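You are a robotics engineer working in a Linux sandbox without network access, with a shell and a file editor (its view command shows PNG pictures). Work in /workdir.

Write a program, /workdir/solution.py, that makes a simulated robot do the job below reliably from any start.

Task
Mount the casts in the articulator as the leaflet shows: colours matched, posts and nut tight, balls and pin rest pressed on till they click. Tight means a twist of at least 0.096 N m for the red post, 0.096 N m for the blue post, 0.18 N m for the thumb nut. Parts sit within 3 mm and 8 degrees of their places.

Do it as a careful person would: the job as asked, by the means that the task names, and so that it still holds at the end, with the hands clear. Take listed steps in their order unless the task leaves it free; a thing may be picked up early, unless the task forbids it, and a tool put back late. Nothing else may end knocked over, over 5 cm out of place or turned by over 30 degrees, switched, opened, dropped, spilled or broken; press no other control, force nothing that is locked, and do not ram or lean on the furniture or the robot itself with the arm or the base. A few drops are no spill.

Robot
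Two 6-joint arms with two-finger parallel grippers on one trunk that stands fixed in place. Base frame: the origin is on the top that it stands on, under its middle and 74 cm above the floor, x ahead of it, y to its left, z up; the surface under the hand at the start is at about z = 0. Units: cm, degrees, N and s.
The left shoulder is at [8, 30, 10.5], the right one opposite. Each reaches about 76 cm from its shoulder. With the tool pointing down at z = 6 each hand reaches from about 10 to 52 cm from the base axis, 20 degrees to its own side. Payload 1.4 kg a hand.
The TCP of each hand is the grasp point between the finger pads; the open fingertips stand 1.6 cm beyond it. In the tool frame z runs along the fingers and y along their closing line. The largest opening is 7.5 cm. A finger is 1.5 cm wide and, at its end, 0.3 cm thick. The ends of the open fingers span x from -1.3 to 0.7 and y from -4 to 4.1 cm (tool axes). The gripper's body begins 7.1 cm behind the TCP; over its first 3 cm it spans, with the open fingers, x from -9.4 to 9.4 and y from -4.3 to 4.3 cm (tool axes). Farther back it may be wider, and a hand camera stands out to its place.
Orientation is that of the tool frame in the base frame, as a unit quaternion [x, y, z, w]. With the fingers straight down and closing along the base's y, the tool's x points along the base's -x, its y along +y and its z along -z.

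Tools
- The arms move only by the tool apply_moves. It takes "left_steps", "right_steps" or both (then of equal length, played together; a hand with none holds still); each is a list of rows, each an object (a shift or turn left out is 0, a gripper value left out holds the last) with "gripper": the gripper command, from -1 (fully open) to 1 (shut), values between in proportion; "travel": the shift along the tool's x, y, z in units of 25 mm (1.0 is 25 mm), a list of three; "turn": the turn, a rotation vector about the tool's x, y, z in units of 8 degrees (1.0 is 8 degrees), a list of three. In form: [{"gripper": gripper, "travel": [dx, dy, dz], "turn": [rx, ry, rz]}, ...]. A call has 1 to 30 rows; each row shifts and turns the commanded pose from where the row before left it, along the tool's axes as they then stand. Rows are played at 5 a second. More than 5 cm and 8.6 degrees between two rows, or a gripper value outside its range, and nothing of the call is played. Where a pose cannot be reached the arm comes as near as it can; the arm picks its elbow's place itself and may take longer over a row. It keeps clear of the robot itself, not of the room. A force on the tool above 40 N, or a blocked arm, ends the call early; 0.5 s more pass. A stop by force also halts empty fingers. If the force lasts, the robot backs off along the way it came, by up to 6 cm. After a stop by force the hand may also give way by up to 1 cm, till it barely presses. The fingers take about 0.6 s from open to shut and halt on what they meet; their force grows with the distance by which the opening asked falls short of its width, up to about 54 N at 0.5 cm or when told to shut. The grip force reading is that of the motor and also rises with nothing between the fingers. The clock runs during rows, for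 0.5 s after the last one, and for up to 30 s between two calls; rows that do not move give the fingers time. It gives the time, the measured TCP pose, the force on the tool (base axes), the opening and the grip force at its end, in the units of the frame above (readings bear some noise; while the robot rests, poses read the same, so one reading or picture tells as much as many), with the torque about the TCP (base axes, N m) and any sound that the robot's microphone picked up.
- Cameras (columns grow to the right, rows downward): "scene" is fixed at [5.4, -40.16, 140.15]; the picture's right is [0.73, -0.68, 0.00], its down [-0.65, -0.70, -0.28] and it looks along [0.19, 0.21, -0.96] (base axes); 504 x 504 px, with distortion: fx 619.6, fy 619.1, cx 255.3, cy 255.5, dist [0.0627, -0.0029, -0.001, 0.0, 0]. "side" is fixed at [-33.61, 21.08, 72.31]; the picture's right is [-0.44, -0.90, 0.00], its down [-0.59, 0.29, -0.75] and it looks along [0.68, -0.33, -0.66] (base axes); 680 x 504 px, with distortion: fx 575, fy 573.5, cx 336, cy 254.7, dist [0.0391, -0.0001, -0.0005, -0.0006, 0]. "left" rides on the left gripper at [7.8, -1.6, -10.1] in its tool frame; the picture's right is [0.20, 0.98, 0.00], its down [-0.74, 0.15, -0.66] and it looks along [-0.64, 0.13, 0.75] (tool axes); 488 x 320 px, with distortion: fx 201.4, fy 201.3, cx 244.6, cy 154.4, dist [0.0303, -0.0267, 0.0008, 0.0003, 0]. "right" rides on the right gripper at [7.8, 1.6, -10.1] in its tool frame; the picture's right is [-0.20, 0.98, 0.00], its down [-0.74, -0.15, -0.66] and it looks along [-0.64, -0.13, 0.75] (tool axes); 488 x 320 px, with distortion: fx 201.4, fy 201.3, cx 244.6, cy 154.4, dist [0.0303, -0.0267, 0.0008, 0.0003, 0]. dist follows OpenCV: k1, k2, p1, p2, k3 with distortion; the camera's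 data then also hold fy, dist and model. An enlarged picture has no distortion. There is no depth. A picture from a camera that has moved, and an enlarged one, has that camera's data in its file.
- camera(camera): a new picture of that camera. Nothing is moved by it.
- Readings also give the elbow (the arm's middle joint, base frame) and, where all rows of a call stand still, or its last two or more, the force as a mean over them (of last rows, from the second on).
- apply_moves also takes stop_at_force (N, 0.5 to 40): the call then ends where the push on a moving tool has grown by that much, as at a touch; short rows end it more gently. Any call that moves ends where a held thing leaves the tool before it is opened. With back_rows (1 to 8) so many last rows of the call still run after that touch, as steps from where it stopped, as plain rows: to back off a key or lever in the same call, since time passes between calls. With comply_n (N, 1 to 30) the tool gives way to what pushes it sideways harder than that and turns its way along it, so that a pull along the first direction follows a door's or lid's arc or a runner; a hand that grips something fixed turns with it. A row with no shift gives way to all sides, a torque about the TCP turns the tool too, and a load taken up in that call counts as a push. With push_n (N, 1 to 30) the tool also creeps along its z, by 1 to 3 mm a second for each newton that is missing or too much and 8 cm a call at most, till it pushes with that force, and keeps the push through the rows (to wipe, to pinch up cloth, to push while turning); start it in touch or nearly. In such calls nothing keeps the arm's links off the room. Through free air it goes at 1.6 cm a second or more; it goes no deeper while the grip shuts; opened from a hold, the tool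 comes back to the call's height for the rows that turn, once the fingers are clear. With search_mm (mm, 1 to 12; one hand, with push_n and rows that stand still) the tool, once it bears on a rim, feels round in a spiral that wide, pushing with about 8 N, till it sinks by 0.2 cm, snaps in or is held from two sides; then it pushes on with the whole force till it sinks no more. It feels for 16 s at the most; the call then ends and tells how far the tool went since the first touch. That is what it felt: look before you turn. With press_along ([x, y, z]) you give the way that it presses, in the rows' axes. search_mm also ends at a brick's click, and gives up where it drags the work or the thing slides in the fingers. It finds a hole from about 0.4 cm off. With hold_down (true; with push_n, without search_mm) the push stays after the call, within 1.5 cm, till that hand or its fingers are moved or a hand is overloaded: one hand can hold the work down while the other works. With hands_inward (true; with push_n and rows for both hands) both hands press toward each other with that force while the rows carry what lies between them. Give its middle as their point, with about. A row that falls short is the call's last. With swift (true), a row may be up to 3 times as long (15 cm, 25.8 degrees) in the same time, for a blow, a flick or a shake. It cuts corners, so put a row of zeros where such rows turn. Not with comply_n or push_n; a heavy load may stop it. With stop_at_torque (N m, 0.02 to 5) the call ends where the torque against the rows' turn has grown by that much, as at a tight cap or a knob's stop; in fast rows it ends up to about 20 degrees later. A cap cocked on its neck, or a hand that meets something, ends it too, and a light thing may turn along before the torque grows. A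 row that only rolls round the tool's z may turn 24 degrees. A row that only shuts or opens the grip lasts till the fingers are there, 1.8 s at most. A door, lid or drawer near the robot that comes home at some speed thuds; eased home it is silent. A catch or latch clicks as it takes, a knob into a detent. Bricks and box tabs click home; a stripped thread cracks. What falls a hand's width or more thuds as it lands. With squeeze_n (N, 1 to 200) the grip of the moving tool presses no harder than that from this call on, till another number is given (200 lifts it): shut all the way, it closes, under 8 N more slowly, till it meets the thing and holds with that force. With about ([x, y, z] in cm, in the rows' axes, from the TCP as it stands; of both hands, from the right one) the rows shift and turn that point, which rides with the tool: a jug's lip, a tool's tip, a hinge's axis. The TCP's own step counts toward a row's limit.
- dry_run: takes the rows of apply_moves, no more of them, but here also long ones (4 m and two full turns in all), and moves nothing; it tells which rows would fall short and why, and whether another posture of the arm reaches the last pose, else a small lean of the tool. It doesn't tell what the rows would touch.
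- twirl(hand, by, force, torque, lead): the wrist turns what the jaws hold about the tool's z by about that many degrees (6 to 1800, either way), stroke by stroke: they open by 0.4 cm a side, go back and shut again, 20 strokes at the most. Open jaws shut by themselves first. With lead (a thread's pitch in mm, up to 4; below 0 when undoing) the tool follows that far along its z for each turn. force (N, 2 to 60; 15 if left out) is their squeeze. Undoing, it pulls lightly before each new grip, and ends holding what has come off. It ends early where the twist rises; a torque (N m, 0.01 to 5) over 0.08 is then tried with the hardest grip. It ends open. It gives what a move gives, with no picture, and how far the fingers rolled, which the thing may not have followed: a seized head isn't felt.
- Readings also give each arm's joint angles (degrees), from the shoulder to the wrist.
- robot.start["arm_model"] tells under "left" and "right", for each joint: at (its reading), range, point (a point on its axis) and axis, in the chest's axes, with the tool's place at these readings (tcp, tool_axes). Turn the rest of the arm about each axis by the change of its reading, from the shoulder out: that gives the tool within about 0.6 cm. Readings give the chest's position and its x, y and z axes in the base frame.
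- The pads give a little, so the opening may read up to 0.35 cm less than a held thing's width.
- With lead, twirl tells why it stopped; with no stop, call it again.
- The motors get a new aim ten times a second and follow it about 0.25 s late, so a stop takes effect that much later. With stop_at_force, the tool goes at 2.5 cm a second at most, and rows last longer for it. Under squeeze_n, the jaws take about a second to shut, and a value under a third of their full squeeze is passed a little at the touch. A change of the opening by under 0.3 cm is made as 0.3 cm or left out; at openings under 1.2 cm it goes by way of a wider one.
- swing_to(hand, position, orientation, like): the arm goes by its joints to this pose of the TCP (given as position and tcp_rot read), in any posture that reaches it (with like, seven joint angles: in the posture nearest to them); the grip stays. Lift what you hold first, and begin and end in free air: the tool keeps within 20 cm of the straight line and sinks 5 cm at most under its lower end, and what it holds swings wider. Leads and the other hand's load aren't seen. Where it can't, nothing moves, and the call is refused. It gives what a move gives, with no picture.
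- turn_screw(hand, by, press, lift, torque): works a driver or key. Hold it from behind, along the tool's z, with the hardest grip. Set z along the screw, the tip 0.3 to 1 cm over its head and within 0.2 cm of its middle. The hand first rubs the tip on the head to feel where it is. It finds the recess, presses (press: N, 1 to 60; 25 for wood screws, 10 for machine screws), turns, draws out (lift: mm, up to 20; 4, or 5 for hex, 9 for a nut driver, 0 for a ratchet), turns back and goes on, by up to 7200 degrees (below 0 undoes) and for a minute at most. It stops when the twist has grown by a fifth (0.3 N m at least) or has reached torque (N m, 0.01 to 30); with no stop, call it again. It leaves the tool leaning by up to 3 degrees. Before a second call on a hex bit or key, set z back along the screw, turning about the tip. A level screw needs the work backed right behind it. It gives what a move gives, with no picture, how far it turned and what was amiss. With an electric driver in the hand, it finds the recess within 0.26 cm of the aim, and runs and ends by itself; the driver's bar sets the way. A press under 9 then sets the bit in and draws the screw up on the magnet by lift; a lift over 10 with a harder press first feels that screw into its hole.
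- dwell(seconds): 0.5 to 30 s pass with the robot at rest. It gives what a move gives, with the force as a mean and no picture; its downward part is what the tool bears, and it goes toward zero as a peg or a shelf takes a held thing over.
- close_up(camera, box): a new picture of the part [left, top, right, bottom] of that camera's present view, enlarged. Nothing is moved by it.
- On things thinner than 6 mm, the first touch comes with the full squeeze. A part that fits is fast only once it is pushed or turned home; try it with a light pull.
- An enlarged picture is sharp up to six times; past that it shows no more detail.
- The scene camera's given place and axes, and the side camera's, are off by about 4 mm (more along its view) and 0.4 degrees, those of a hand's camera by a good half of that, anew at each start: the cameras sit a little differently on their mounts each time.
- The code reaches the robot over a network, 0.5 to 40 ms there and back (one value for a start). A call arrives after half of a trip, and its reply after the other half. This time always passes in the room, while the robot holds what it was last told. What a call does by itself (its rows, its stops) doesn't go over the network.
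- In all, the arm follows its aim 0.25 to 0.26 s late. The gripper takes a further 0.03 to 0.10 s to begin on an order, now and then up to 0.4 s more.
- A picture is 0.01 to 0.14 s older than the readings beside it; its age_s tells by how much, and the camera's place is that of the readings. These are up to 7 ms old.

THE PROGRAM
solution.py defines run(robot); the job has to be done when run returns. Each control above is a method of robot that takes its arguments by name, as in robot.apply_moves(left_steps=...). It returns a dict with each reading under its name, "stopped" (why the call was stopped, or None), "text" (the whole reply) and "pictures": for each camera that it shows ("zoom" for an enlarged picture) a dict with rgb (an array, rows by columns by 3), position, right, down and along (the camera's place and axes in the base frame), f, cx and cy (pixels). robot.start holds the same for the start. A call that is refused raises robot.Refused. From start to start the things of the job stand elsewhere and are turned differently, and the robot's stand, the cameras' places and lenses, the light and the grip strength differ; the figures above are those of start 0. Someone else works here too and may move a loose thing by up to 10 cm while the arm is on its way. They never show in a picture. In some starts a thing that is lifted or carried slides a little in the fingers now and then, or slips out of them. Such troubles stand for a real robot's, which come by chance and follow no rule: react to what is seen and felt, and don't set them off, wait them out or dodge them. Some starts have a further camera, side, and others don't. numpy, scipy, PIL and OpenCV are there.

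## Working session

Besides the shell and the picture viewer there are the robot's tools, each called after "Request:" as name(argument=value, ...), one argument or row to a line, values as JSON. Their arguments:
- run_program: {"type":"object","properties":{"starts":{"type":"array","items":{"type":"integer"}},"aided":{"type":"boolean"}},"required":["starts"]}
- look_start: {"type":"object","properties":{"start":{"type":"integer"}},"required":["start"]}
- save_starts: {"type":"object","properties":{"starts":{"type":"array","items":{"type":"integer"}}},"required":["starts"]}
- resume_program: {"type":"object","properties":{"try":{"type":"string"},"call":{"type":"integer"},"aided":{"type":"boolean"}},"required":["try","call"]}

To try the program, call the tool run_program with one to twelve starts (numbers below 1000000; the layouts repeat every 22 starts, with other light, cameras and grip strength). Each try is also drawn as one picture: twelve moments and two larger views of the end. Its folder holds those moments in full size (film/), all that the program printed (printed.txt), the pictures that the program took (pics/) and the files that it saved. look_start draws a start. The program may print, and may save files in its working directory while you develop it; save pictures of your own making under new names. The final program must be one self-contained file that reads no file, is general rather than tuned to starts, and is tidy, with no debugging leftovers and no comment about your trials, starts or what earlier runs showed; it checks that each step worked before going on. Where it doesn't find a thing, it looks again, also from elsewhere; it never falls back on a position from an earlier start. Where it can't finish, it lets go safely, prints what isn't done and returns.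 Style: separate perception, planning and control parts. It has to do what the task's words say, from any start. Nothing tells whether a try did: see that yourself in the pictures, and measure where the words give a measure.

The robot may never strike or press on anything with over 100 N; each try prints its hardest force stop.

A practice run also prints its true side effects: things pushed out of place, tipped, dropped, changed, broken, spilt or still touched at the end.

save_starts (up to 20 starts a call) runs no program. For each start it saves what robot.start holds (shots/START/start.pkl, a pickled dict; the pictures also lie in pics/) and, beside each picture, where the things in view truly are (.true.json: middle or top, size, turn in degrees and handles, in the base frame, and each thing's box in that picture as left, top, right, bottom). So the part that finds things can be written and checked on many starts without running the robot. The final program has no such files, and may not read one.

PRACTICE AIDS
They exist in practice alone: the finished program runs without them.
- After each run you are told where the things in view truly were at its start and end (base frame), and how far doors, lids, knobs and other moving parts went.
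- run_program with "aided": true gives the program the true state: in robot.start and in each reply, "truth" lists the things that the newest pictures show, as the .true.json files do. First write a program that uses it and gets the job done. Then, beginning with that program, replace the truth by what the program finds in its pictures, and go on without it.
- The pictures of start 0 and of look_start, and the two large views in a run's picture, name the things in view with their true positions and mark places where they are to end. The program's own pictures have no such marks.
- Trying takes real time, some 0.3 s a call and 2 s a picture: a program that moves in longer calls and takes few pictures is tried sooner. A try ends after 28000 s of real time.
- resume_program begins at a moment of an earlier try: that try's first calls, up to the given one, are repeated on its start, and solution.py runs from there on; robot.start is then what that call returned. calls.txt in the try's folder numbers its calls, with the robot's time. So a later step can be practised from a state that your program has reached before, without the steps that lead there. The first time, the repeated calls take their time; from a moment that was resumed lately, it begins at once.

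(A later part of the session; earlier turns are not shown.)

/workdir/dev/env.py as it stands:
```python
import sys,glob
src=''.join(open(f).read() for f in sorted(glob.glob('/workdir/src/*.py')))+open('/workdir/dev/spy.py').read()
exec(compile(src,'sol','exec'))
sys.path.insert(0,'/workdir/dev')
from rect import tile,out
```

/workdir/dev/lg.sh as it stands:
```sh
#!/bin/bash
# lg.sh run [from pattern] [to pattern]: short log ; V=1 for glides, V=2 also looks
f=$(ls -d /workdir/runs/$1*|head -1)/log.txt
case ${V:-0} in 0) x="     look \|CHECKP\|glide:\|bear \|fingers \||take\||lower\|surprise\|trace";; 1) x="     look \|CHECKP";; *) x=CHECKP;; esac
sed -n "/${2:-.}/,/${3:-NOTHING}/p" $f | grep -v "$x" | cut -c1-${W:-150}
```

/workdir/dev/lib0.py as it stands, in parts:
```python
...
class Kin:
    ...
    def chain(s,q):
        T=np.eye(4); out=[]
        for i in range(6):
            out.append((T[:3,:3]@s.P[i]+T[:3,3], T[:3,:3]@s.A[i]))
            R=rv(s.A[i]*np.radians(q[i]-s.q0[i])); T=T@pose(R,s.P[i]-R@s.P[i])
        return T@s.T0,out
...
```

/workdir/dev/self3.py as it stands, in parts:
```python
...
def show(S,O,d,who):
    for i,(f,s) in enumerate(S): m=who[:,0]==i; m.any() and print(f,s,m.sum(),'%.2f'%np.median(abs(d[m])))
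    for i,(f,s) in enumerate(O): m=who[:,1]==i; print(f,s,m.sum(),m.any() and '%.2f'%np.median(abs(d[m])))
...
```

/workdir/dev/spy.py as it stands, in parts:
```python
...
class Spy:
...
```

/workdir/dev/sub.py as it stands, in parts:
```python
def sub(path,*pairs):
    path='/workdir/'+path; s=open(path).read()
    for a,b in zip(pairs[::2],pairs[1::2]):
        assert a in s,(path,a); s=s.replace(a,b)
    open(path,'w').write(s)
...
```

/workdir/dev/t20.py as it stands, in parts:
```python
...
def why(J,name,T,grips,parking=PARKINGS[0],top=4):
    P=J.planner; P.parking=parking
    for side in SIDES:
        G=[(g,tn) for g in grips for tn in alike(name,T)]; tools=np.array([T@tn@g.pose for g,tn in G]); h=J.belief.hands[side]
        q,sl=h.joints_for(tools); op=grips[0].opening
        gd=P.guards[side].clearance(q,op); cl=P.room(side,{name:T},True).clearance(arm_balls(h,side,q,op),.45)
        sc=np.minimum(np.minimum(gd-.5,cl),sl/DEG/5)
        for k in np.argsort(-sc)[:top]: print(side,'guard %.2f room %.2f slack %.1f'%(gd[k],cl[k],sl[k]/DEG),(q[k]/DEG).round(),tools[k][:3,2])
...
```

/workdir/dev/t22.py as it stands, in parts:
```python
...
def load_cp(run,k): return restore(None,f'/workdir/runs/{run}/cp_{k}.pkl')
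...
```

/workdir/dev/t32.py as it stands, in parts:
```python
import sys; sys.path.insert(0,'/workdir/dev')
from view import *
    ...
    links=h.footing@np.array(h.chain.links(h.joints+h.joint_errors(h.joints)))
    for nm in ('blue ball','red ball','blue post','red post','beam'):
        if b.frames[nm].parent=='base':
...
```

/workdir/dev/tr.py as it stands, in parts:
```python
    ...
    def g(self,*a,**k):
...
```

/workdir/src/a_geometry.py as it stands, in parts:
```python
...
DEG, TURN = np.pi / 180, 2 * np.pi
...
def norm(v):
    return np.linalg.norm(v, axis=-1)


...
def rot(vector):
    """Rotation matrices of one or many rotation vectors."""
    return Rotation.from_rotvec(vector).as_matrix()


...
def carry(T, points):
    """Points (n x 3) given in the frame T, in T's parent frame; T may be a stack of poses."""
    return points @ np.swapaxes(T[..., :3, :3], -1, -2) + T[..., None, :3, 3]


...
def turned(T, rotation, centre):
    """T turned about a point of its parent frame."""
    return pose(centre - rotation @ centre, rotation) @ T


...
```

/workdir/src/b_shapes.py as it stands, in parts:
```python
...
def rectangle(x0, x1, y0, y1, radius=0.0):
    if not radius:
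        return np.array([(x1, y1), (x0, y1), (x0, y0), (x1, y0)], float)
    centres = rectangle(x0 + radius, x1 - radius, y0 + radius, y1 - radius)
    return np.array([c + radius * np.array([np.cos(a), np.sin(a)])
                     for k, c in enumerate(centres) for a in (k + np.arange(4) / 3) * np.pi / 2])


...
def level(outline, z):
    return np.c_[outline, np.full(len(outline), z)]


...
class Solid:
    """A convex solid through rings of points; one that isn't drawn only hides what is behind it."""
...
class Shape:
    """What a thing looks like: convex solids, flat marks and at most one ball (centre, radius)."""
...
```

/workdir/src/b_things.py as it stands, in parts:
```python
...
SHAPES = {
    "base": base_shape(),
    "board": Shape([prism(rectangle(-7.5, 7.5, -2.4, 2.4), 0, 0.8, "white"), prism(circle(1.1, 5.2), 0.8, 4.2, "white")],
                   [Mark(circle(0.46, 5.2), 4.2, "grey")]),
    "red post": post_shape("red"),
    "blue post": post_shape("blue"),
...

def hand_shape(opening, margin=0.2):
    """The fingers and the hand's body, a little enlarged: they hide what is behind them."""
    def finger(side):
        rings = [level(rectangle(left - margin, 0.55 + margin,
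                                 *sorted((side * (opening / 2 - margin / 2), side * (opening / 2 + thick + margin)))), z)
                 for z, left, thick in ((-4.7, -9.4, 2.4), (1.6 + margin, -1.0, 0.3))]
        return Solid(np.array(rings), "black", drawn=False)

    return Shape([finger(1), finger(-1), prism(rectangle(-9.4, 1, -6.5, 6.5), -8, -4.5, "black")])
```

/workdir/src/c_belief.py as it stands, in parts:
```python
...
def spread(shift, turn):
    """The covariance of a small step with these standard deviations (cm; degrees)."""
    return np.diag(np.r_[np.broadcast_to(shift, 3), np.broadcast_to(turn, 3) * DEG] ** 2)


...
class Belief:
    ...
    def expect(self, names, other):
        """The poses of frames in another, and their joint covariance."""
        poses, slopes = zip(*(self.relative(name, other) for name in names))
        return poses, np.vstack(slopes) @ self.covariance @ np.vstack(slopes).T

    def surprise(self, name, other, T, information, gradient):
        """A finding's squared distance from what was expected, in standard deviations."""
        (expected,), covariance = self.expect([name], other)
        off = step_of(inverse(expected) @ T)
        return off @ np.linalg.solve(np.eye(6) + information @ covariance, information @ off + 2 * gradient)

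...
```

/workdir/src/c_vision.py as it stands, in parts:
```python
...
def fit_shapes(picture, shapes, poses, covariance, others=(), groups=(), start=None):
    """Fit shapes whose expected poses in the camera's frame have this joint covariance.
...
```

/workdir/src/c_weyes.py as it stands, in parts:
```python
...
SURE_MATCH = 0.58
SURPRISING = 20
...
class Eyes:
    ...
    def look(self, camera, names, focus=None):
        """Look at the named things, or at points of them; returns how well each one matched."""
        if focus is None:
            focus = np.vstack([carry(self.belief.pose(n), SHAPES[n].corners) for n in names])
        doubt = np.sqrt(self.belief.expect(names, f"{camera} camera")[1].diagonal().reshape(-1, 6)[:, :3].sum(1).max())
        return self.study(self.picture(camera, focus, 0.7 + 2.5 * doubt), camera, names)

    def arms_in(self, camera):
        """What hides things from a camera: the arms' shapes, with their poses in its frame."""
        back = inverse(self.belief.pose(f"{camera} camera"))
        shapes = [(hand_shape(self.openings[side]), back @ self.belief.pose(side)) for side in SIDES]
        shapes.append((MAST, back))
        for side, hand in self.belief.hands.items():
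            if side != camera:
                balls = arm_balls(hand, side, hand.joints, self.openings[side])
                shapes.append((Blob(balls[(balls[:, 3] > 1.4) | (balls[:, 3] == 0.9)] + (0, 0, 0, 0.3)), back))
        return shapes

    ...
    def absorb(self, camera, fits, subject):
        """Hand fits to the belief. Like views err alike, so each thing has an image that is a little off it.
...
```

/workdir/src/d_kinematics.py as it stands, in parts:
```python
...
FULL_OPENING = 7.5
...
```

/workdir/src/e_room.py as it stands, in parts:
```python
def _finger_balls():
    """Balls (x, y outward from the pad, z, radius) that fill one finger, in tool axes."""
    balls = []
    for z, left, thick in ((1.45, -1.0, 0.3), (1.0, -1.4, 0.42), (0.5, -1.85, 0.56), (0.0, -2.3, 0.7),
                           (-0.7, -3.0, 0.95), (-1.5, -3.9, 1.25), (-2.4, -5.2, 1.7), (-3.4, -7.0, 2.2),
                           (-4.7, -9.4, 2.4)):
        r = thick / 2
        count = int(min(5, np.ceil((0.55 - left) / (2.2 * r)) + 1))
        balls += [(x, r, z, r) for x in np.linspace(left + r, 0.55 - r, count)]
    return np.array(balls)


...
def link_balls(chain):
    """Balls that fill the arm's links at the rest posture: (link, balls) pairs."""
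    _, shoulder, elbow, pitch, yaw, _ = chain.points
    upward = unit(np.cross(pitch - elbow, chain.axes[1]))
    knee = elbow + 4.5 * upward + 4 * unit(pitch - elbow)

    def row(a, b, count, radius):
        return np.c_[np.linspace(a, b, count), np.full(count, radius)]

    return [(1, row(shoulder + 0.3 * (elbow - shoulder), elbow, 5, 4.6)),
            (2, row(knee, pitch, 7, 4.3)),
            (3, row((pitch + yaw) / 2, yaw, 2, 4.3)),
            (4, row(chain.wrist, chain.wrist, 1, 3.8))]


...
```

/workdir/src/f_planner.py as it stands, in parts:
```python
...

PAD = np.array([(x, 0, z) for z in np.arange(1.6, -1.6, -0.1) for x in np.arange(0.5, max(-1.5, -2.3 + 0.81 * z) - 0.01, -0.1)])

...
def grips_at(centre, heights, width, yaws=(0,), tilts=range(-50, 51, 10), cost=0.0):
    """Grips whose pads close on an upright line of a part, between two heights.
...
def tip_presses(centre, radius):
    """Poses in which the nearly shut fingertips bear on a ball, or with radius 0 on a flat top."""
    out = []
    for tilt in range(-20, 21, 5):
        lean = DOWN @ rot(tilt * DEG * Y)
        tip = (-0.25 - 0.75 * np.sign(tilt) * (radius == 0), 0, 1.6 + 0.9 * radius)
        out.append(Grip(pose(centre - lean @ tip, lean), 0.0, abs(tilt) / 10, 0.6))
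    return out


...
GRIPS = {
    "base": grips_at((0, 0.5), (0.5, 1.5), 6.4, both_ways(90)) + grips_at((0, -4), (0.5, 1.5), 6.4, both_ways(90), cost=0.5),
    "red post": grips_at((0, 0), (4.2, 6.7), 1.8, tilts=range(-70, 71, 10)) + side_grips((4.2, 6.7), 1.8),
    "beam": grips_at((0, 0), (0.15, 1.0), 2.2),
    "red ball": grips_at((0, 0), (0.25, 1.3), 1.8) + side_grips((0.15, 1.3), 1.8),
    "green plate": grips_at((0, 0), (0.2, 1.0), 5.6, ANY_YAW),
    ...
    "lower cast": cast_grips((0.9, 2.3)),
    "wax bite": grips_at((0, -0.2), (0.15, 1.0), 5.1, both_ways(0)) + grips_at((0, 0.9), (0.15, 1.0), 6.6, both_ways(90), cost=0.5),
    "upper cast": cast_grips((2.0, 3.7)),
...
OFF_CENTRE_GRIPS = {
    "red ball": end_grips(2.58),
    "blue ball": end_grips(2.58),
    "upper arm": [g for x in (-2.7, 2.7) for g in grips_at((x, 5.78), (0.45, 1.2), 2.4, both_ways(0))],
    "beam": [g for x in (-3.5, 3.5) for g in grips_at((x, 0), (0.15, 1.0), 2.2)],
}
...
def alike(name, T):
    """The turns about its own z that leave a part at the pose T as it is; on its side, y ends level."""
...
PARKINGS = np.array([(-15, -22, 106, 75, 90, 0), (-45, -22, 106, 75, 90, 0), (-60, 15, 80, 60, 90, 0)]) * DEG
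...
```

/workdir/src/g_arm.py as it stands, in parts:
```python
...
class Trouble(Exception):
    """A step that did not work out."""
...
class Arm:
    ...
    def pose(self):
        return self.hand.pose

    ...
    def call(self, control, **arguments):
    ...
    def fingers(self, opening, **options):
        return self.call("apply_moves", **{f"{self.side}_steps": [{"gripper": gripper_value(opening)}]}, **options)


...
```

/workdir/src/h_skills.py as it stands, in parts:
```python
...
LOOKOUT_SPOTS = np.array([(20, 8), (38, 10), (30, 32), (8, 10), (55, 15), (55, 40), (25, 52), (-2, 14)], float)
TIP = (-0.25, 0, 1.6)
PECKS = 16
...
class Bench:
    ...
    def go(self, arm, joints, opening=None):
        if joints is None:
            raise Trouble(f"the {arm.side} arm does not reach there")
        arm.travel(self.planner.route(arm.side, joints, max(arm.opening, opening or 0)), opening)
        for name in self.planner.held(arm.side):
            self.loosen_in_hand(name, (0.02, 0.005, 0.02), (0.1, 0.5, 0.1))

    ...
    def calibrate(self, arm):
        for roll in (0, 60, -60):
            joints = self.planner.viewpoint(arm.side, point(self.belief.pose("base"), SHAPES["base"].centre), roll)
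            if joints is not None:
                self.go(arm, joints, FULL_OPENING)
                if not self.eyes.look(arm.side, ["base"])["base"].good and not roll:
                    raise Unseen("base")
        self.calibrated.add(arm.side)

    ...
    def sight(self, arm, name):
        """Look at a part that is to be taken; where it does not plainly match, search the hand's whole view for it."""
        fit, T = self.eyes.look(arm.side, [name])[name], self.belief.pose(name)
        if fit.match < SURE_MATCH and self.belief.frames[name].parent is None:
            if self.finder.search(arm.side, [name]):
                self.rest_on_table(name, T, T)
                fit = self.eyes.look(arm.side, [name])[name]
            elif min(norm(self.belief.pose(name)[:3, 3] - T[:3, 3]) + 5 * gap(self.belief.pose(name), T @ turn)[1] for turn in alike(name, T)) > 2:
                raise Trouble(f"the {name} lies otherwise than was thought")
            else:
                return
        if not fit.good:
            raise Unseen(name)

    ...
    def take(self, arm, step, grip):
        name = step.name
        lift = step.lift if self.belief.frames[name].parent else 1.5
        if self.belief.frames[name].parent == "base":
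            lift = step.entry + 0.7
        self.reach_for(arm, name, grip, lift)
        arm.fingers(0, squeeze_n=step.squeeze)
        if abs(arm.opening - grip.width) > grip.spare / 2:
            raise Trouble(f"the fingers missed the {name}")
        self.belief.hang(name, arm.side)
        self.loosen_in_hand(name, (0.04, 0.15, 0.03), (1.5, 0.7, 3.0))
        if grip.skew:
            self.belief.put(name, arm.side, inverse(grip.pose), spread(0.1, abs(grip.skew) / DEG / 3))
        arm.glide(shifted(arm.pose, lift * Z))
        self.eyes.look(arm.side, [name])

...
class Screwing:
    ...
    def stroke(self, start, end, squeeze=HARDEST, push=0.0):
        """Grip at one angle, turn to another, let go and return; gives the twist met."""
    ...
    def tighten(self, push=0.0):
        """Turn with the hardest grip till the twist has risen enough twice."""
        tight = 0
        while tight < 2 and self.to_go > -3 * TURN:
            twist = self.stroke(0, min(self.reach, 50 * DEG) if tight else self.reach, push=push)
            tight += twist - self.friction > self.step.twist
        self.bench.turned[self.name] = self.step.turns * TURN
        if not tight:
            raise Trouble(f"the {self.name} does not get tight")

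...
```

```bash
cd /workdir; cat > /tmp/e2.py <<'EOF'
import sys; sys.path.insert(0,'/workdir/dev')
from sub import *
sub('src/f_planner.py',
'''PAD = np.array([(x, 0, z) for z in np.arange(1.6, -1.6, -0.1) for x in np.arange(0.5, max(-1.5, -2.3 + 0.81 * z) - 0.01, -0.1)])''',
'''PAD = np.array([(x, 0, z) for z in np.arange(1.55, -1.6, -0.1) for x in np.arange(0.55, max(-1.5, 0.9 * z - 1.95), -0.1)])''',
'''tip = (-0.25 - 0.75 * np.sign(tilt) * (radius == 0), 0, 1.6 + 0.9 * radius)''',
'''tip = (-0.5 * np.sign(tilt) * (radius == 0), 0, 1.55 + 0.9 * radius)''',
'''grips_at((0, 0.9), (0.15, 1.0), 6.6''','''grips_at((0, 1.0), (0.15, 1.0), 6.6''')
sub('src/h_skills.py','TIP = (-0.25, 0, 1.6)','TIP = (0, 0, 1.55)',
'''                self.go(arm, joints, FULL_OPENING)
''','''                self.go(arm, joints, FULL_OPENING)
                self.eyes.see_fingers(arm.side)
''',
'''        arm.fingers(0, squeeze_n=step.squeeze)
        if abs(arm.opening - grip.width) > grip.spare / 2:
            raise Trouble(f"the fingers missed the {name}")
        self.belief.hang''','''        arm.fingers(0, squeeze_n=step.squeeze)
        if grip.skew:
            arm.call("dwell", seconds=0.5)
        if abs(arm.opening - grip.width) > 0.65:
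            raise Trouble(f"the fingers missed the {name}")
        self.belief.hang''',
'''        self.eyes.look(arm.side, [name])

    def tool_for''','''        self.eyes.look(arm.side, [name])
        if arm.opening < grip.width - 0.7:
            raise Trouble(f"the {name} slid out of the fingers")

    def tool_for''',
'''            twist = self.stroke(0, min(self.reach, 50 * DEG) if tight else self.reach, push=push)
''','''            twist = self.stroke(0, min(self.reach, max(self.to_go + 45 * DEG, 50 * DEG)), push=push)
''')
sub('src/e_room.py',
'''((1.45, -1.0, 0.3), (1.0, -1.4, 0.42), (0.5, -1.85, 0.56), (0.0, -2.3, 0.7),
                           (-0.7, -3.0, 0.95), (-1.5, -3.9, 1.25),''',
'''((1.42, -0.7, 0.3), (1.0, -1.1, 0.42), (0.5, -1.55, 0.56), (0.0, -2.0, 0.7),
                           (-0.7, -2.7, 0.95), (-1.5, -3.7, 1.25),''',
'''(3, row((pitch + yaw) / 2, yaw, 2, 4.3)),''','''(3, np.vstack([row((pitch + yaw) / 2, yaw, 2, 4.6), [(*yaw - 2 * chain.axes[4], 4.3)]])),''')
sub('src/b_things.py','''def hand_shape(opening, margin=0.2):''','''def fingertips(opening):
    """The ends of the fingers, as their hand's camera sees them."""
    def solid(side, *rings, drawn=True):
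        return Solid(np.array([level(rectangle(back, front, *sorted(side * (opening / 2 + np.array(across)))), z)
                               for z, back, front, across in rings]), "black", drawn)

    tip = (-1.0, -2.46, 0.67, (0, 0.63)), (0.14, -1.7, 0.52, (0, 0.39)), (1.46, -0.5, 0.57, (0, 0.26))
    root = [(z, -3.5, 0.7, (-0.1, 1.2)) for z in (-3.0, -0.9)]
    return Shape([solid(side, *rings, drawn=rings is tip) for side in (1, -1) for rings in (tip, root)])


def hand_shape(opening, margin=0.2):''')
sub('src/c_weyes.py','''    def arms_in(self, camera):''','''    def see_fingers(self, side):
        """Learn how a hand's camera sits on its mount from where the fingertips show."""
        belief, frame, shape = self.belief, f"{side} camera", fingertips(self.openings[side])
        picture = self.picture(side, carry(belief.pose(side), shape.points), 1.0)
        poses, covariance = belief.expect([side], frame)
        fit, = fit_shapes(picture, [shape], poses, covariance + spread(0.15, 0.3), groups=[[0]])
        finding = side, frame, fit.pose, np.linalg.inv(spread(0.07, 1.5)), np.zeros(6)
        if fit.match > SURE_MATCH and belief.surprise(*finding) < SURPRISING:
            belief.absorb([finding])
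        return fit

    def arms_in(self, camera):''')
EOF
python3 /tmp/e2.py; cat dev/t22.py dev/t20.py dev/feas.py
```

```text
from t20 import *
class NoRobot: start=None
def load_cp(run,k): return restore(None,f'/workdir/runs/{run}/cp_{k}.pkl')
if __name__=='__main__':
    job=load_cp('035_start4',11); J=job.bench; b=J.belief
    for n in ('upper arm','leaflet'): T=b.pose(n); print(n,T[:3,3],yaw_of(T)/DEG)
    print([ (t['name'],t['centre'],t['yaw'],t['size']) for t in Spy.truth.values() if t['name']=='leaflet'])
    why(J,'upper arm',b.pose('upper arm'),GRIPS['upper arm']+OFF_CENTRE_GRIPS['upper arm'])
    s=STEPS[11]; print('seat'); why(J,'upper arm',J.seat(s),GRIPS['upper arm'])
    for side in SIDES: print(side,J.planner.grip_costs(side,'upper arm',GRIPS['upper arm'],J.seat(s),s.entry+.7)[0])
from feas import *
def why(J,name,T,grips,parking=PARKINGS[0],top=4):
    P=J.planner; P.parking=parking
    for side in SIDES:
        G=[(g,tn) for g in grips for tn in alike(name,T)]; tools=np.array([T@tn@g.pose for g,tn in G]); h=J.belief.hands[side]
        q,sl=h.joints_for(tools); op=grips[0].opening
        gd=P.guards[side].clearance(q,op); cl=P.room(side,{name:T},True).clearance(arm_balls(h,side,q,op),.45)
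        sc=np.minimum(np.minimum(gd-.5,cl),sl/DEG/5)
        for k in np.argsort(-sc)[:top]: print(side,'guard %.2f room %.2f slack %.1f'%(gd[k],cl[k],sl[k]/DEG),(q[k]/DEG).round(),tools[k][:3,2])
if __name__=='__main__':
    J=J0(11); print({n:J.belief.pose(n)[:2,3].round() for n in SHAPES if norm(J.belief.pose(n)[:2,3]-(12,-22))<20})
    why(J,'thumb nut',J.belief.pose('thumb nut'),GRIPS['thumb nut'])
    why(J,'thumb nut',J.belief.pose('thumb nut'),GRIPS['thumb nut'],PARKINGS[2],2)
from env import *
SEED=int(os.environ.get('SEED',0)); MIRROR=bool(os.environ.get('MIRROR'))
class R0:
    def __init__(s,n): s.start=pickle.load(open(f'/workdir/shots/{n}/start.pkl','rb'))
class J0:
    def __init__(s,n,mirror=False):
        Spy.truth={}; r=R0(n); s.belief=b=Belief(); st=r.start
        for k in SIDES: b.add_hand(k,Chain(st['arm_model'][k],np.array(st['chest position'])),st)
        s.eyes=Eyes(r,b); s.finder=Finder(b,s.eyes); s.planner=Planner(b,s.eyes); seed_from_truth(s,n)
        if SEED:
            rng=np.random.default_rng(SEED*100+n)
            for h in b.hands.values(): h.values[:11]=rng.normal(size=11)*np.r_[.7,.5,.25,np.array([.4,.4,.3,.2,.2,2.2,2.2,3.2])*DEG]
        if mirror:
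            for k,f in b.frames.items():
                if k in SHAPES and f.parent is None and f.pose[2,3]>-100:
                    c=point(f.pose,SHAPES[k].centre); ax=f.pose[:3,2] if lies(f.pose) and k!='leaflet' else f.pose[:3,0 if k in ('board','red post','blue post') else 1]
                    f.pose=shifted(turned(f.pose,rot(-2*np.arctan2(ax[1],ax[0])*Z),c),-2*c[1]*Y)
LAY=[0,1,2,3,4,5,50,51]+list(range(8,22))
if __name__=='__main__':
  for n in ([int(a) for a in sys.argv[1:]] or LAY):
    J=J0(n,MIRROR); b=J.belief; row=[]; t=time.time(); l=J.planner.room_for_posts()
    if l: row.append(f'SLIDE {l.side[0]}{l.cost:.0f}'); b.put('base',None,l.goal,spread(.1,1))
    B=b.pose('base')
    for s in STEPS:
        G=B@pose(s.seat)
        row.append(''.join(w[0] for w in s.name.split())+':')
        for k in range(4):
            try: l=J.planner.next_leg(s,G)
            except Trouble: row[-1]+='---- '+str(b.pose(s.name)[:2,3].round()); break
            row[-1]+=f'{l.side[0]}{l.cost:.0f}'+('(skew%.0f)'%(l.grip.skew/DEG) if l.grip.skew else '')+('(P%.0f)'%(J.planner.parking[0]/DEG) if J.planner.parking[0]<-.3 else '')+'!'*CAUTIONS.index(J.planner.caution)+'+'*(not l.last)
            J.planner.working=l.side
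            if l.last: break
            b.put(s.name,None,l.goal,spread(.1,1))
        b.put(s.name,'base',pose(s.seat),spread(.1,1))
        if s.turns:
            w=J.planner.somehow(lambda:J.planner.sweep(s.name,shifted(G,s.rest*Z),SCREW_GRIPS[s.name])); row[-1]+='/SWEEP----' if w is None else '/%s%.0f'%(w[0][0],w[2]/DEG)
        if s.pressed and J.planner.somehow(lambda:J.planner.approach(s.name,PRESSES[s.name])) is None: row[-1]+='/PRESS----'
    print(n,B[:2,3].round(),round(yaw_of(B)/DEG),' '.join(row),'%.0fs'%(time.time()-t),flush=True)
```

```bash
cd /workdir/dev; cat > t33.py <<'EOF'
from t22 import *
for run,k,name in (('036_start0',3,'blue ball'),('036_start11',13,'thumb nut')):
    job=load_cp(run,k); J=job.bench; b=J.belief; T=b.pose(name)
    print(run,name,T[:3,3],T[:3,2],'truth',Spy.truth[name]['centre'],{s:(h.values[:3],h.chain.foot) for s,h in b.hands.items()})
    print({n:b.pose(n)[:2,3].round() for n in SHAPES if norm(b.pose(n)[:2,3]-T[:2,3])<18})
    why(J,name,T,GRIPS[name]+OFF_CENTRE_GRIPS.get(name,[]),top=3)
    if k==3:
        G=[replace(g,pose=turned(T@tn@g.pose,rot(sk*DEG*Z),(T@tn@g.pose)[:3,3])) for g in GRIPS[name]+OFF_CENTRE_GRIPS.get(name,[]) for tn in alike(name,T) for sk in (-30,-20,20,30)]
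        why(J,'base',np.eye(4),G,top=3)
    else: why(J,name,T,GRIPS[name],PARKINGS[2],2)
EOF
python3 t33.py; cd ..; V=2 W=330 dev/lg.sh 036_start11 "do thumb nut" "^.686" | grep -E "plan|> app" 
```

```text
036_start0 blue ball [13.21 22.63  1.24] [-0.23  0.93 -0.29] truth [12.9, 23.7, 0.9] {'left': (array([ 0.38, -0.16, -0.04]), array([ 5.99, 30.  ,  0.  ])), 'right': (array([ 0.41, -0.23, -0.1 ]), array([  5.99, -30.  ,   0.  ]))}
{'blue ball': array([13., 23.]), 'upper arm': array([25., 14.])}
left guard -0.36 room 0.17 slack 17.8 [  0. -41. 157.  58.  73.  14.] [ 0.07 -0.28 -0.96]
left guard -0.63 room 0.19 slack 21.1 [ -2. -26. 154.  58.  71.  10.] [-0.1  -0.32 -0.94]
left guard -0.91 room -1.36 slack 24.8 [ -1.  13. 141.  63.  68.  -1.] [-0.57 -0.37 -0.73]
right guard 0.58 room -4.67 slack 44.2 [ 80.  47.  62.  44.  79. -23.] [-0.11  0.46 -0.88]
right guard 0.58 room -5.46 slack 33.1 [ 81.  53.  49.  55.  81. -23.] [-0.09  0.38 -0.92]
right guard 0.00 room -3.04 slack -35.7 [ 79.  44.  70.  53.  84. 154.] [-0.05  0.22 -0.97]
left guard 0.26 room 0.07 slack 21.5 [-22.  -9. 154.  58.  65.  12.] [-0.18 -0.53 -0.83]
left guard 0.07 room 0.06 slack 20.6 [-14. -20. 154.  58.  67.  14.] [-0.13 -0.42 -0.9 ]
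left guard -0.32 room 0.08 slack 24.3 [-15.  -5. 151.  59.  66.   9.] [-0.27 -0.49 -0.83]
right guard 0.58 room -2.60 slack -12.7 [ 73.  42.  81.  38.  68. 131.] [-0.26  0.39 -0.88]
right guard 0.72 room -3.07 slack -0.7 [ 71.  47.  71.  47.  65. 119.] [-0.33  0.34 -0.88]
right guard 0.61 room -3.55 slack -12.5 [ 74.  43.  75.  45.  72. 131.] [-0.22  0.32 -0.92]
036_start11 thumb nut [ 12.   -21.88  -0.  ] [-0.  0.  1.] truth [11.8, -21.8, 0.8] {'left': (array([ 0.71,  0.42, -0.07]), array([ 6., 30.,  0.])), 'right': (array([ 0.17, -0.13, -0.11]), array([  6., -30.,   0.]))}
{'thumb nut': array([ 12., -22.])}
left guard -0.28 room -0.78 slack 47.3 [ 74.  40.  83.  26.  49. -51.] [-0.54 -0.54 -0.64]
left guard 0.14 room -0.82 slack 37.0 [ 73.  50.  63.  51.  43. -72.] [-0.66 -0.38 -0.64]
left guard -0.61 room -1.01 slack 57.4 [ 76.  34.  95.   9.  59. -33.] [-0.38 -0.66 -0.64]
right guard 0.40 room 0.61 slack 27.3 [ 32. -18. 147.  61.  83.  30.] [-0.17 -0.   -0.98]
right guard 0.39 room 0.61 slack 25.3 [ 27.  -6. 143.  63.  79.  24.] [-0.34 -0.   -0.94]
right guard 0.38 room 0.63 slack 25.8 [ 42. -27. 149.  58.  88.  25.] [ 0. -0. -1.]
left guard 0.14 room -0.23 slack 37.0 [ 73.  50.  63.  51.  43. -72.] [-0.66 -0.38 -0.64]
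left guard -0.28 room -0.78 slack 47.3 [ 74.  40.  83.  26.  49. -51.] [-0.54 -0.54 -0.64]
right guard 0.40 room 0.61 slack 27.3 [ 32. -18. 147.  61.  83.  30.] [-0.17 -0.   -0.98]
right guard 0.39 room 0.61 slack 25.3 [ 27.  -6. 143.  63.  79.  24.] [-0.34 -0.   -0.94]
[673 830s]    plan leg(right grip(tilt 30) [35.5  14.08 12.04] c10.4 last) -14.999999999999998
[677 840s]     > apply_moves {'right hand out of reach, approached as far as the arm can': "row 9 (row 9: the arm would meet the robot's body; short by 0.7 cm and 4.0 degrees)"}
[681 843s]    plan leg(right grip(tilt 30) [35.5  14.08 12.04] c10.8 last) -14.999999999999998
[685 850s]     > apply_moves {'right hand out of reach, approached as far as the arm can': "row 9 (row 9: the arm would meet the robot's body; short by 0.6 cm and 4.0 degrees)"}
```

```bash
cd /workdir; ls dev; cat dev/selfdata.py; grep -l dry_run dev/*.py; cat $(grep -l dry_run dev/*.py | tail -1) | head -50
```

```text
__pycache__
a1.py
armdata.pkl
armdata.py
armfit.py
cal1.pkl
cal2.pkl
dims.json
dims.py
env.py
fake.py
feas.py
fing.py
fing2.py
fing3.py
fingdata.pkl
fitdims.py
lg.sh
lib0.py
lib1.py
lint.py
mkobs.py
mkobs2.py
mounts.py
obs.pkl
padview.py
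plot.py
rect.py
self1.py
self2.py
self3.py
self4.py
self5.py
self6.py
self_fit.pkl
self_prep.pkl
selfdata.py
sm.sh
spy.py
sub.py
t1.py
t10.py
t11.py
t12.py
t13.py
t14.py
t15.py
t16.py
t17.py
t18.py
t19.py
t2.py
t20.py
t21.py
t22.py
t3.py
t30.py
t31.py
t32.py
t33.py
t4.py
t5.py
t6.py
t7.py
t8.py
t9.py
tr.py
view.py
ws.py
x0.py
x1.py
x2.py
x3.py
x4.py
from env import *
import re,collections
def load(run='033'):
    hits=[];free=[];C=collections.Counter()
    for f in sorted(glob.glob(f'/workdir/runs/{run}*/self.pkl')):
        model,chest,out=pickle.load(open(f,'rb')); chains={s:Chain(model[s],np.array(chest)) for s in SIDES}
        for side,mast,P,text in out:
            m=re.search(r'\(row (\d+): (.*?); short by ([\d.]+) cm and ([\d.]+) deg',text); ch=chains[side]
            if not m: C['free',mast]+=1; free+=[(side,ch,mast,T) for T in P[::3]]; continue
            k=int(m[1])-10; C[m[2][:40],mast,k>0]+=1
            if k<=0: continue
            step=P[1,:3,3]-P[0,:3,3]; T=shifted(P[k],-unit(step)*float(m[3]))
            if 'body' in m[2] and float(m[4])<2 and float(m[3])<2: hits.append((side,ch,mast,T,float(m[3]),float(m[4]),unit(step)))
            free+=[(side,ch,mast,T) for T in P[:max(k-1,0)][::-3]]
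    return hits,free,C
if __name__=='__main__':
    hits,free,C=load(); print(len(hits),len(free)); [print(k,v) for k,v in sorted(C.items(),key=lambda x:-x[1])]
    print(np.percentile([h[4] for h in hits],[0,10,50,90,100]))
dev/x2.py
dev/x4.py
import re
def run(robot):
    J=Bench(robot); rnd=np.random.default_rng(start_number()); out=[]; t0=time.time()
    for A in J.arms.values(): A.fingers(3.0)
    while time.time()-t0<100:
        side=SIDES[rnd.integers(2)]; A=J.arms[side]; ch=A.chain; mast=rnd.random()<.35
        centre=np.zeros(3) if mast else ch.foot
        for _ in range(500):
            a=rnd.uniform(-np.pi,np.pi) if mast else rnd.uniform(-2.1,1.2)*np.sign(ch.foot[1])
            out_=np.array([np.cos(a),np.sin(a),0])
            B=centre+out_*rnd.uniform(3,14 if mast else 13)+Z*(rnd.uniform(1,7) if rnd.random()<.5 else rnd.uniform(1,24))
            tilt=abs(rnd.normal(0,30))*DEG; d=rnd.uniform(0,TURN)
            R=rot(tilt*np.array([np.cos(d),np.sin(d),0]))@rot(rnd.uniform(0,TURN)*Z)@DOWN
            way=unit(out_+rnd.normal(0,.5,3)+Z*rnd.uniform(-.1,.6))
            P=pose(B+np.linspace(17,0,20)[:,None]*way,R)
            q,sl=ch.solve(P)
            if sl[:12].min()>1*DEG and np.abs(np.diff(q[:12],axis=0)).max()<.3 and P[0,2,3]>1 and tilt<1.3: break
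        else: continue
        aims=np.concatenate([A.aim[None],ch.forward(np.linspace(A.hand.joints,q[0],11)[1:-1]),P])
        rows=[{"travel": (s[:3] / 2.5).tolist(), "turn": (s[3:] / (8 * DEG)).tolist()} for s in step_of(inverse(aims[:-1])@aims[1:])]
        try: r=robot.dry_run(**{side+'_steps':rows})
        except robot.Refused as e: continue
        out.append((side,mast,P,r['text']))
    pickle.dump((robot.start['arm_model'],robot.start['chest position'],out),open('self.pkl','wb'))
```

```bash
cd /workdir && wc -l src/*.py && ls dev
```

```text
   118 src/a_geometry.py
   198 src/b_shapes.py
   110 src/b_things.py
   210 src/c_belief.py
   208 src/c_vision.py
   152 src/c_weyes.py
   281 src/c_xfinder.py
    92 src/d_kinematics.py
   165 src/e_room.py
   434 src/f_planner.py
    45 src/f_steps.py
   166 src/g_arm.py
   518 src/h_skills.py
   137 src/i_job.py
  2834 total
__pycache__
a1.py
armdata.pkl
armdata.py
armfit.py
cal1.pkl
cal2.pkl
dims.json
dims.py
env.py
fake.py
feas.py
fing.py
fing2.py
fing3.py
fingdata.pkl
fitdims.py
lg.sh
lib0.py
lib1.py
lint.py
mkobs.py
mkobs2.py
mounts.py
obs.pkl
padview.py
plot.py
rect.py
self1.py
self2.py
self3.py
self4.py
self5.py
self6.py
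self_fit.pkl
self_prep.pkl
selfdata.py
sm.sh
spy.py
sub.py
t1.py
t10.py
t11.py
t12.py
t13.py
t14.py
t15.py
t16.py
t17.py
t18.py
t19.py
t2.py
t20.py
t21.py
t22.py
t3.py
t30.py
t31.py
t32.py
t33.py
t4.py
t5.py
t6.py
t7.py
t8.py
t9.py
tr.py
view.py
ws.py
x0.py
x1.py
x2.py
x3.py
x4.py
```

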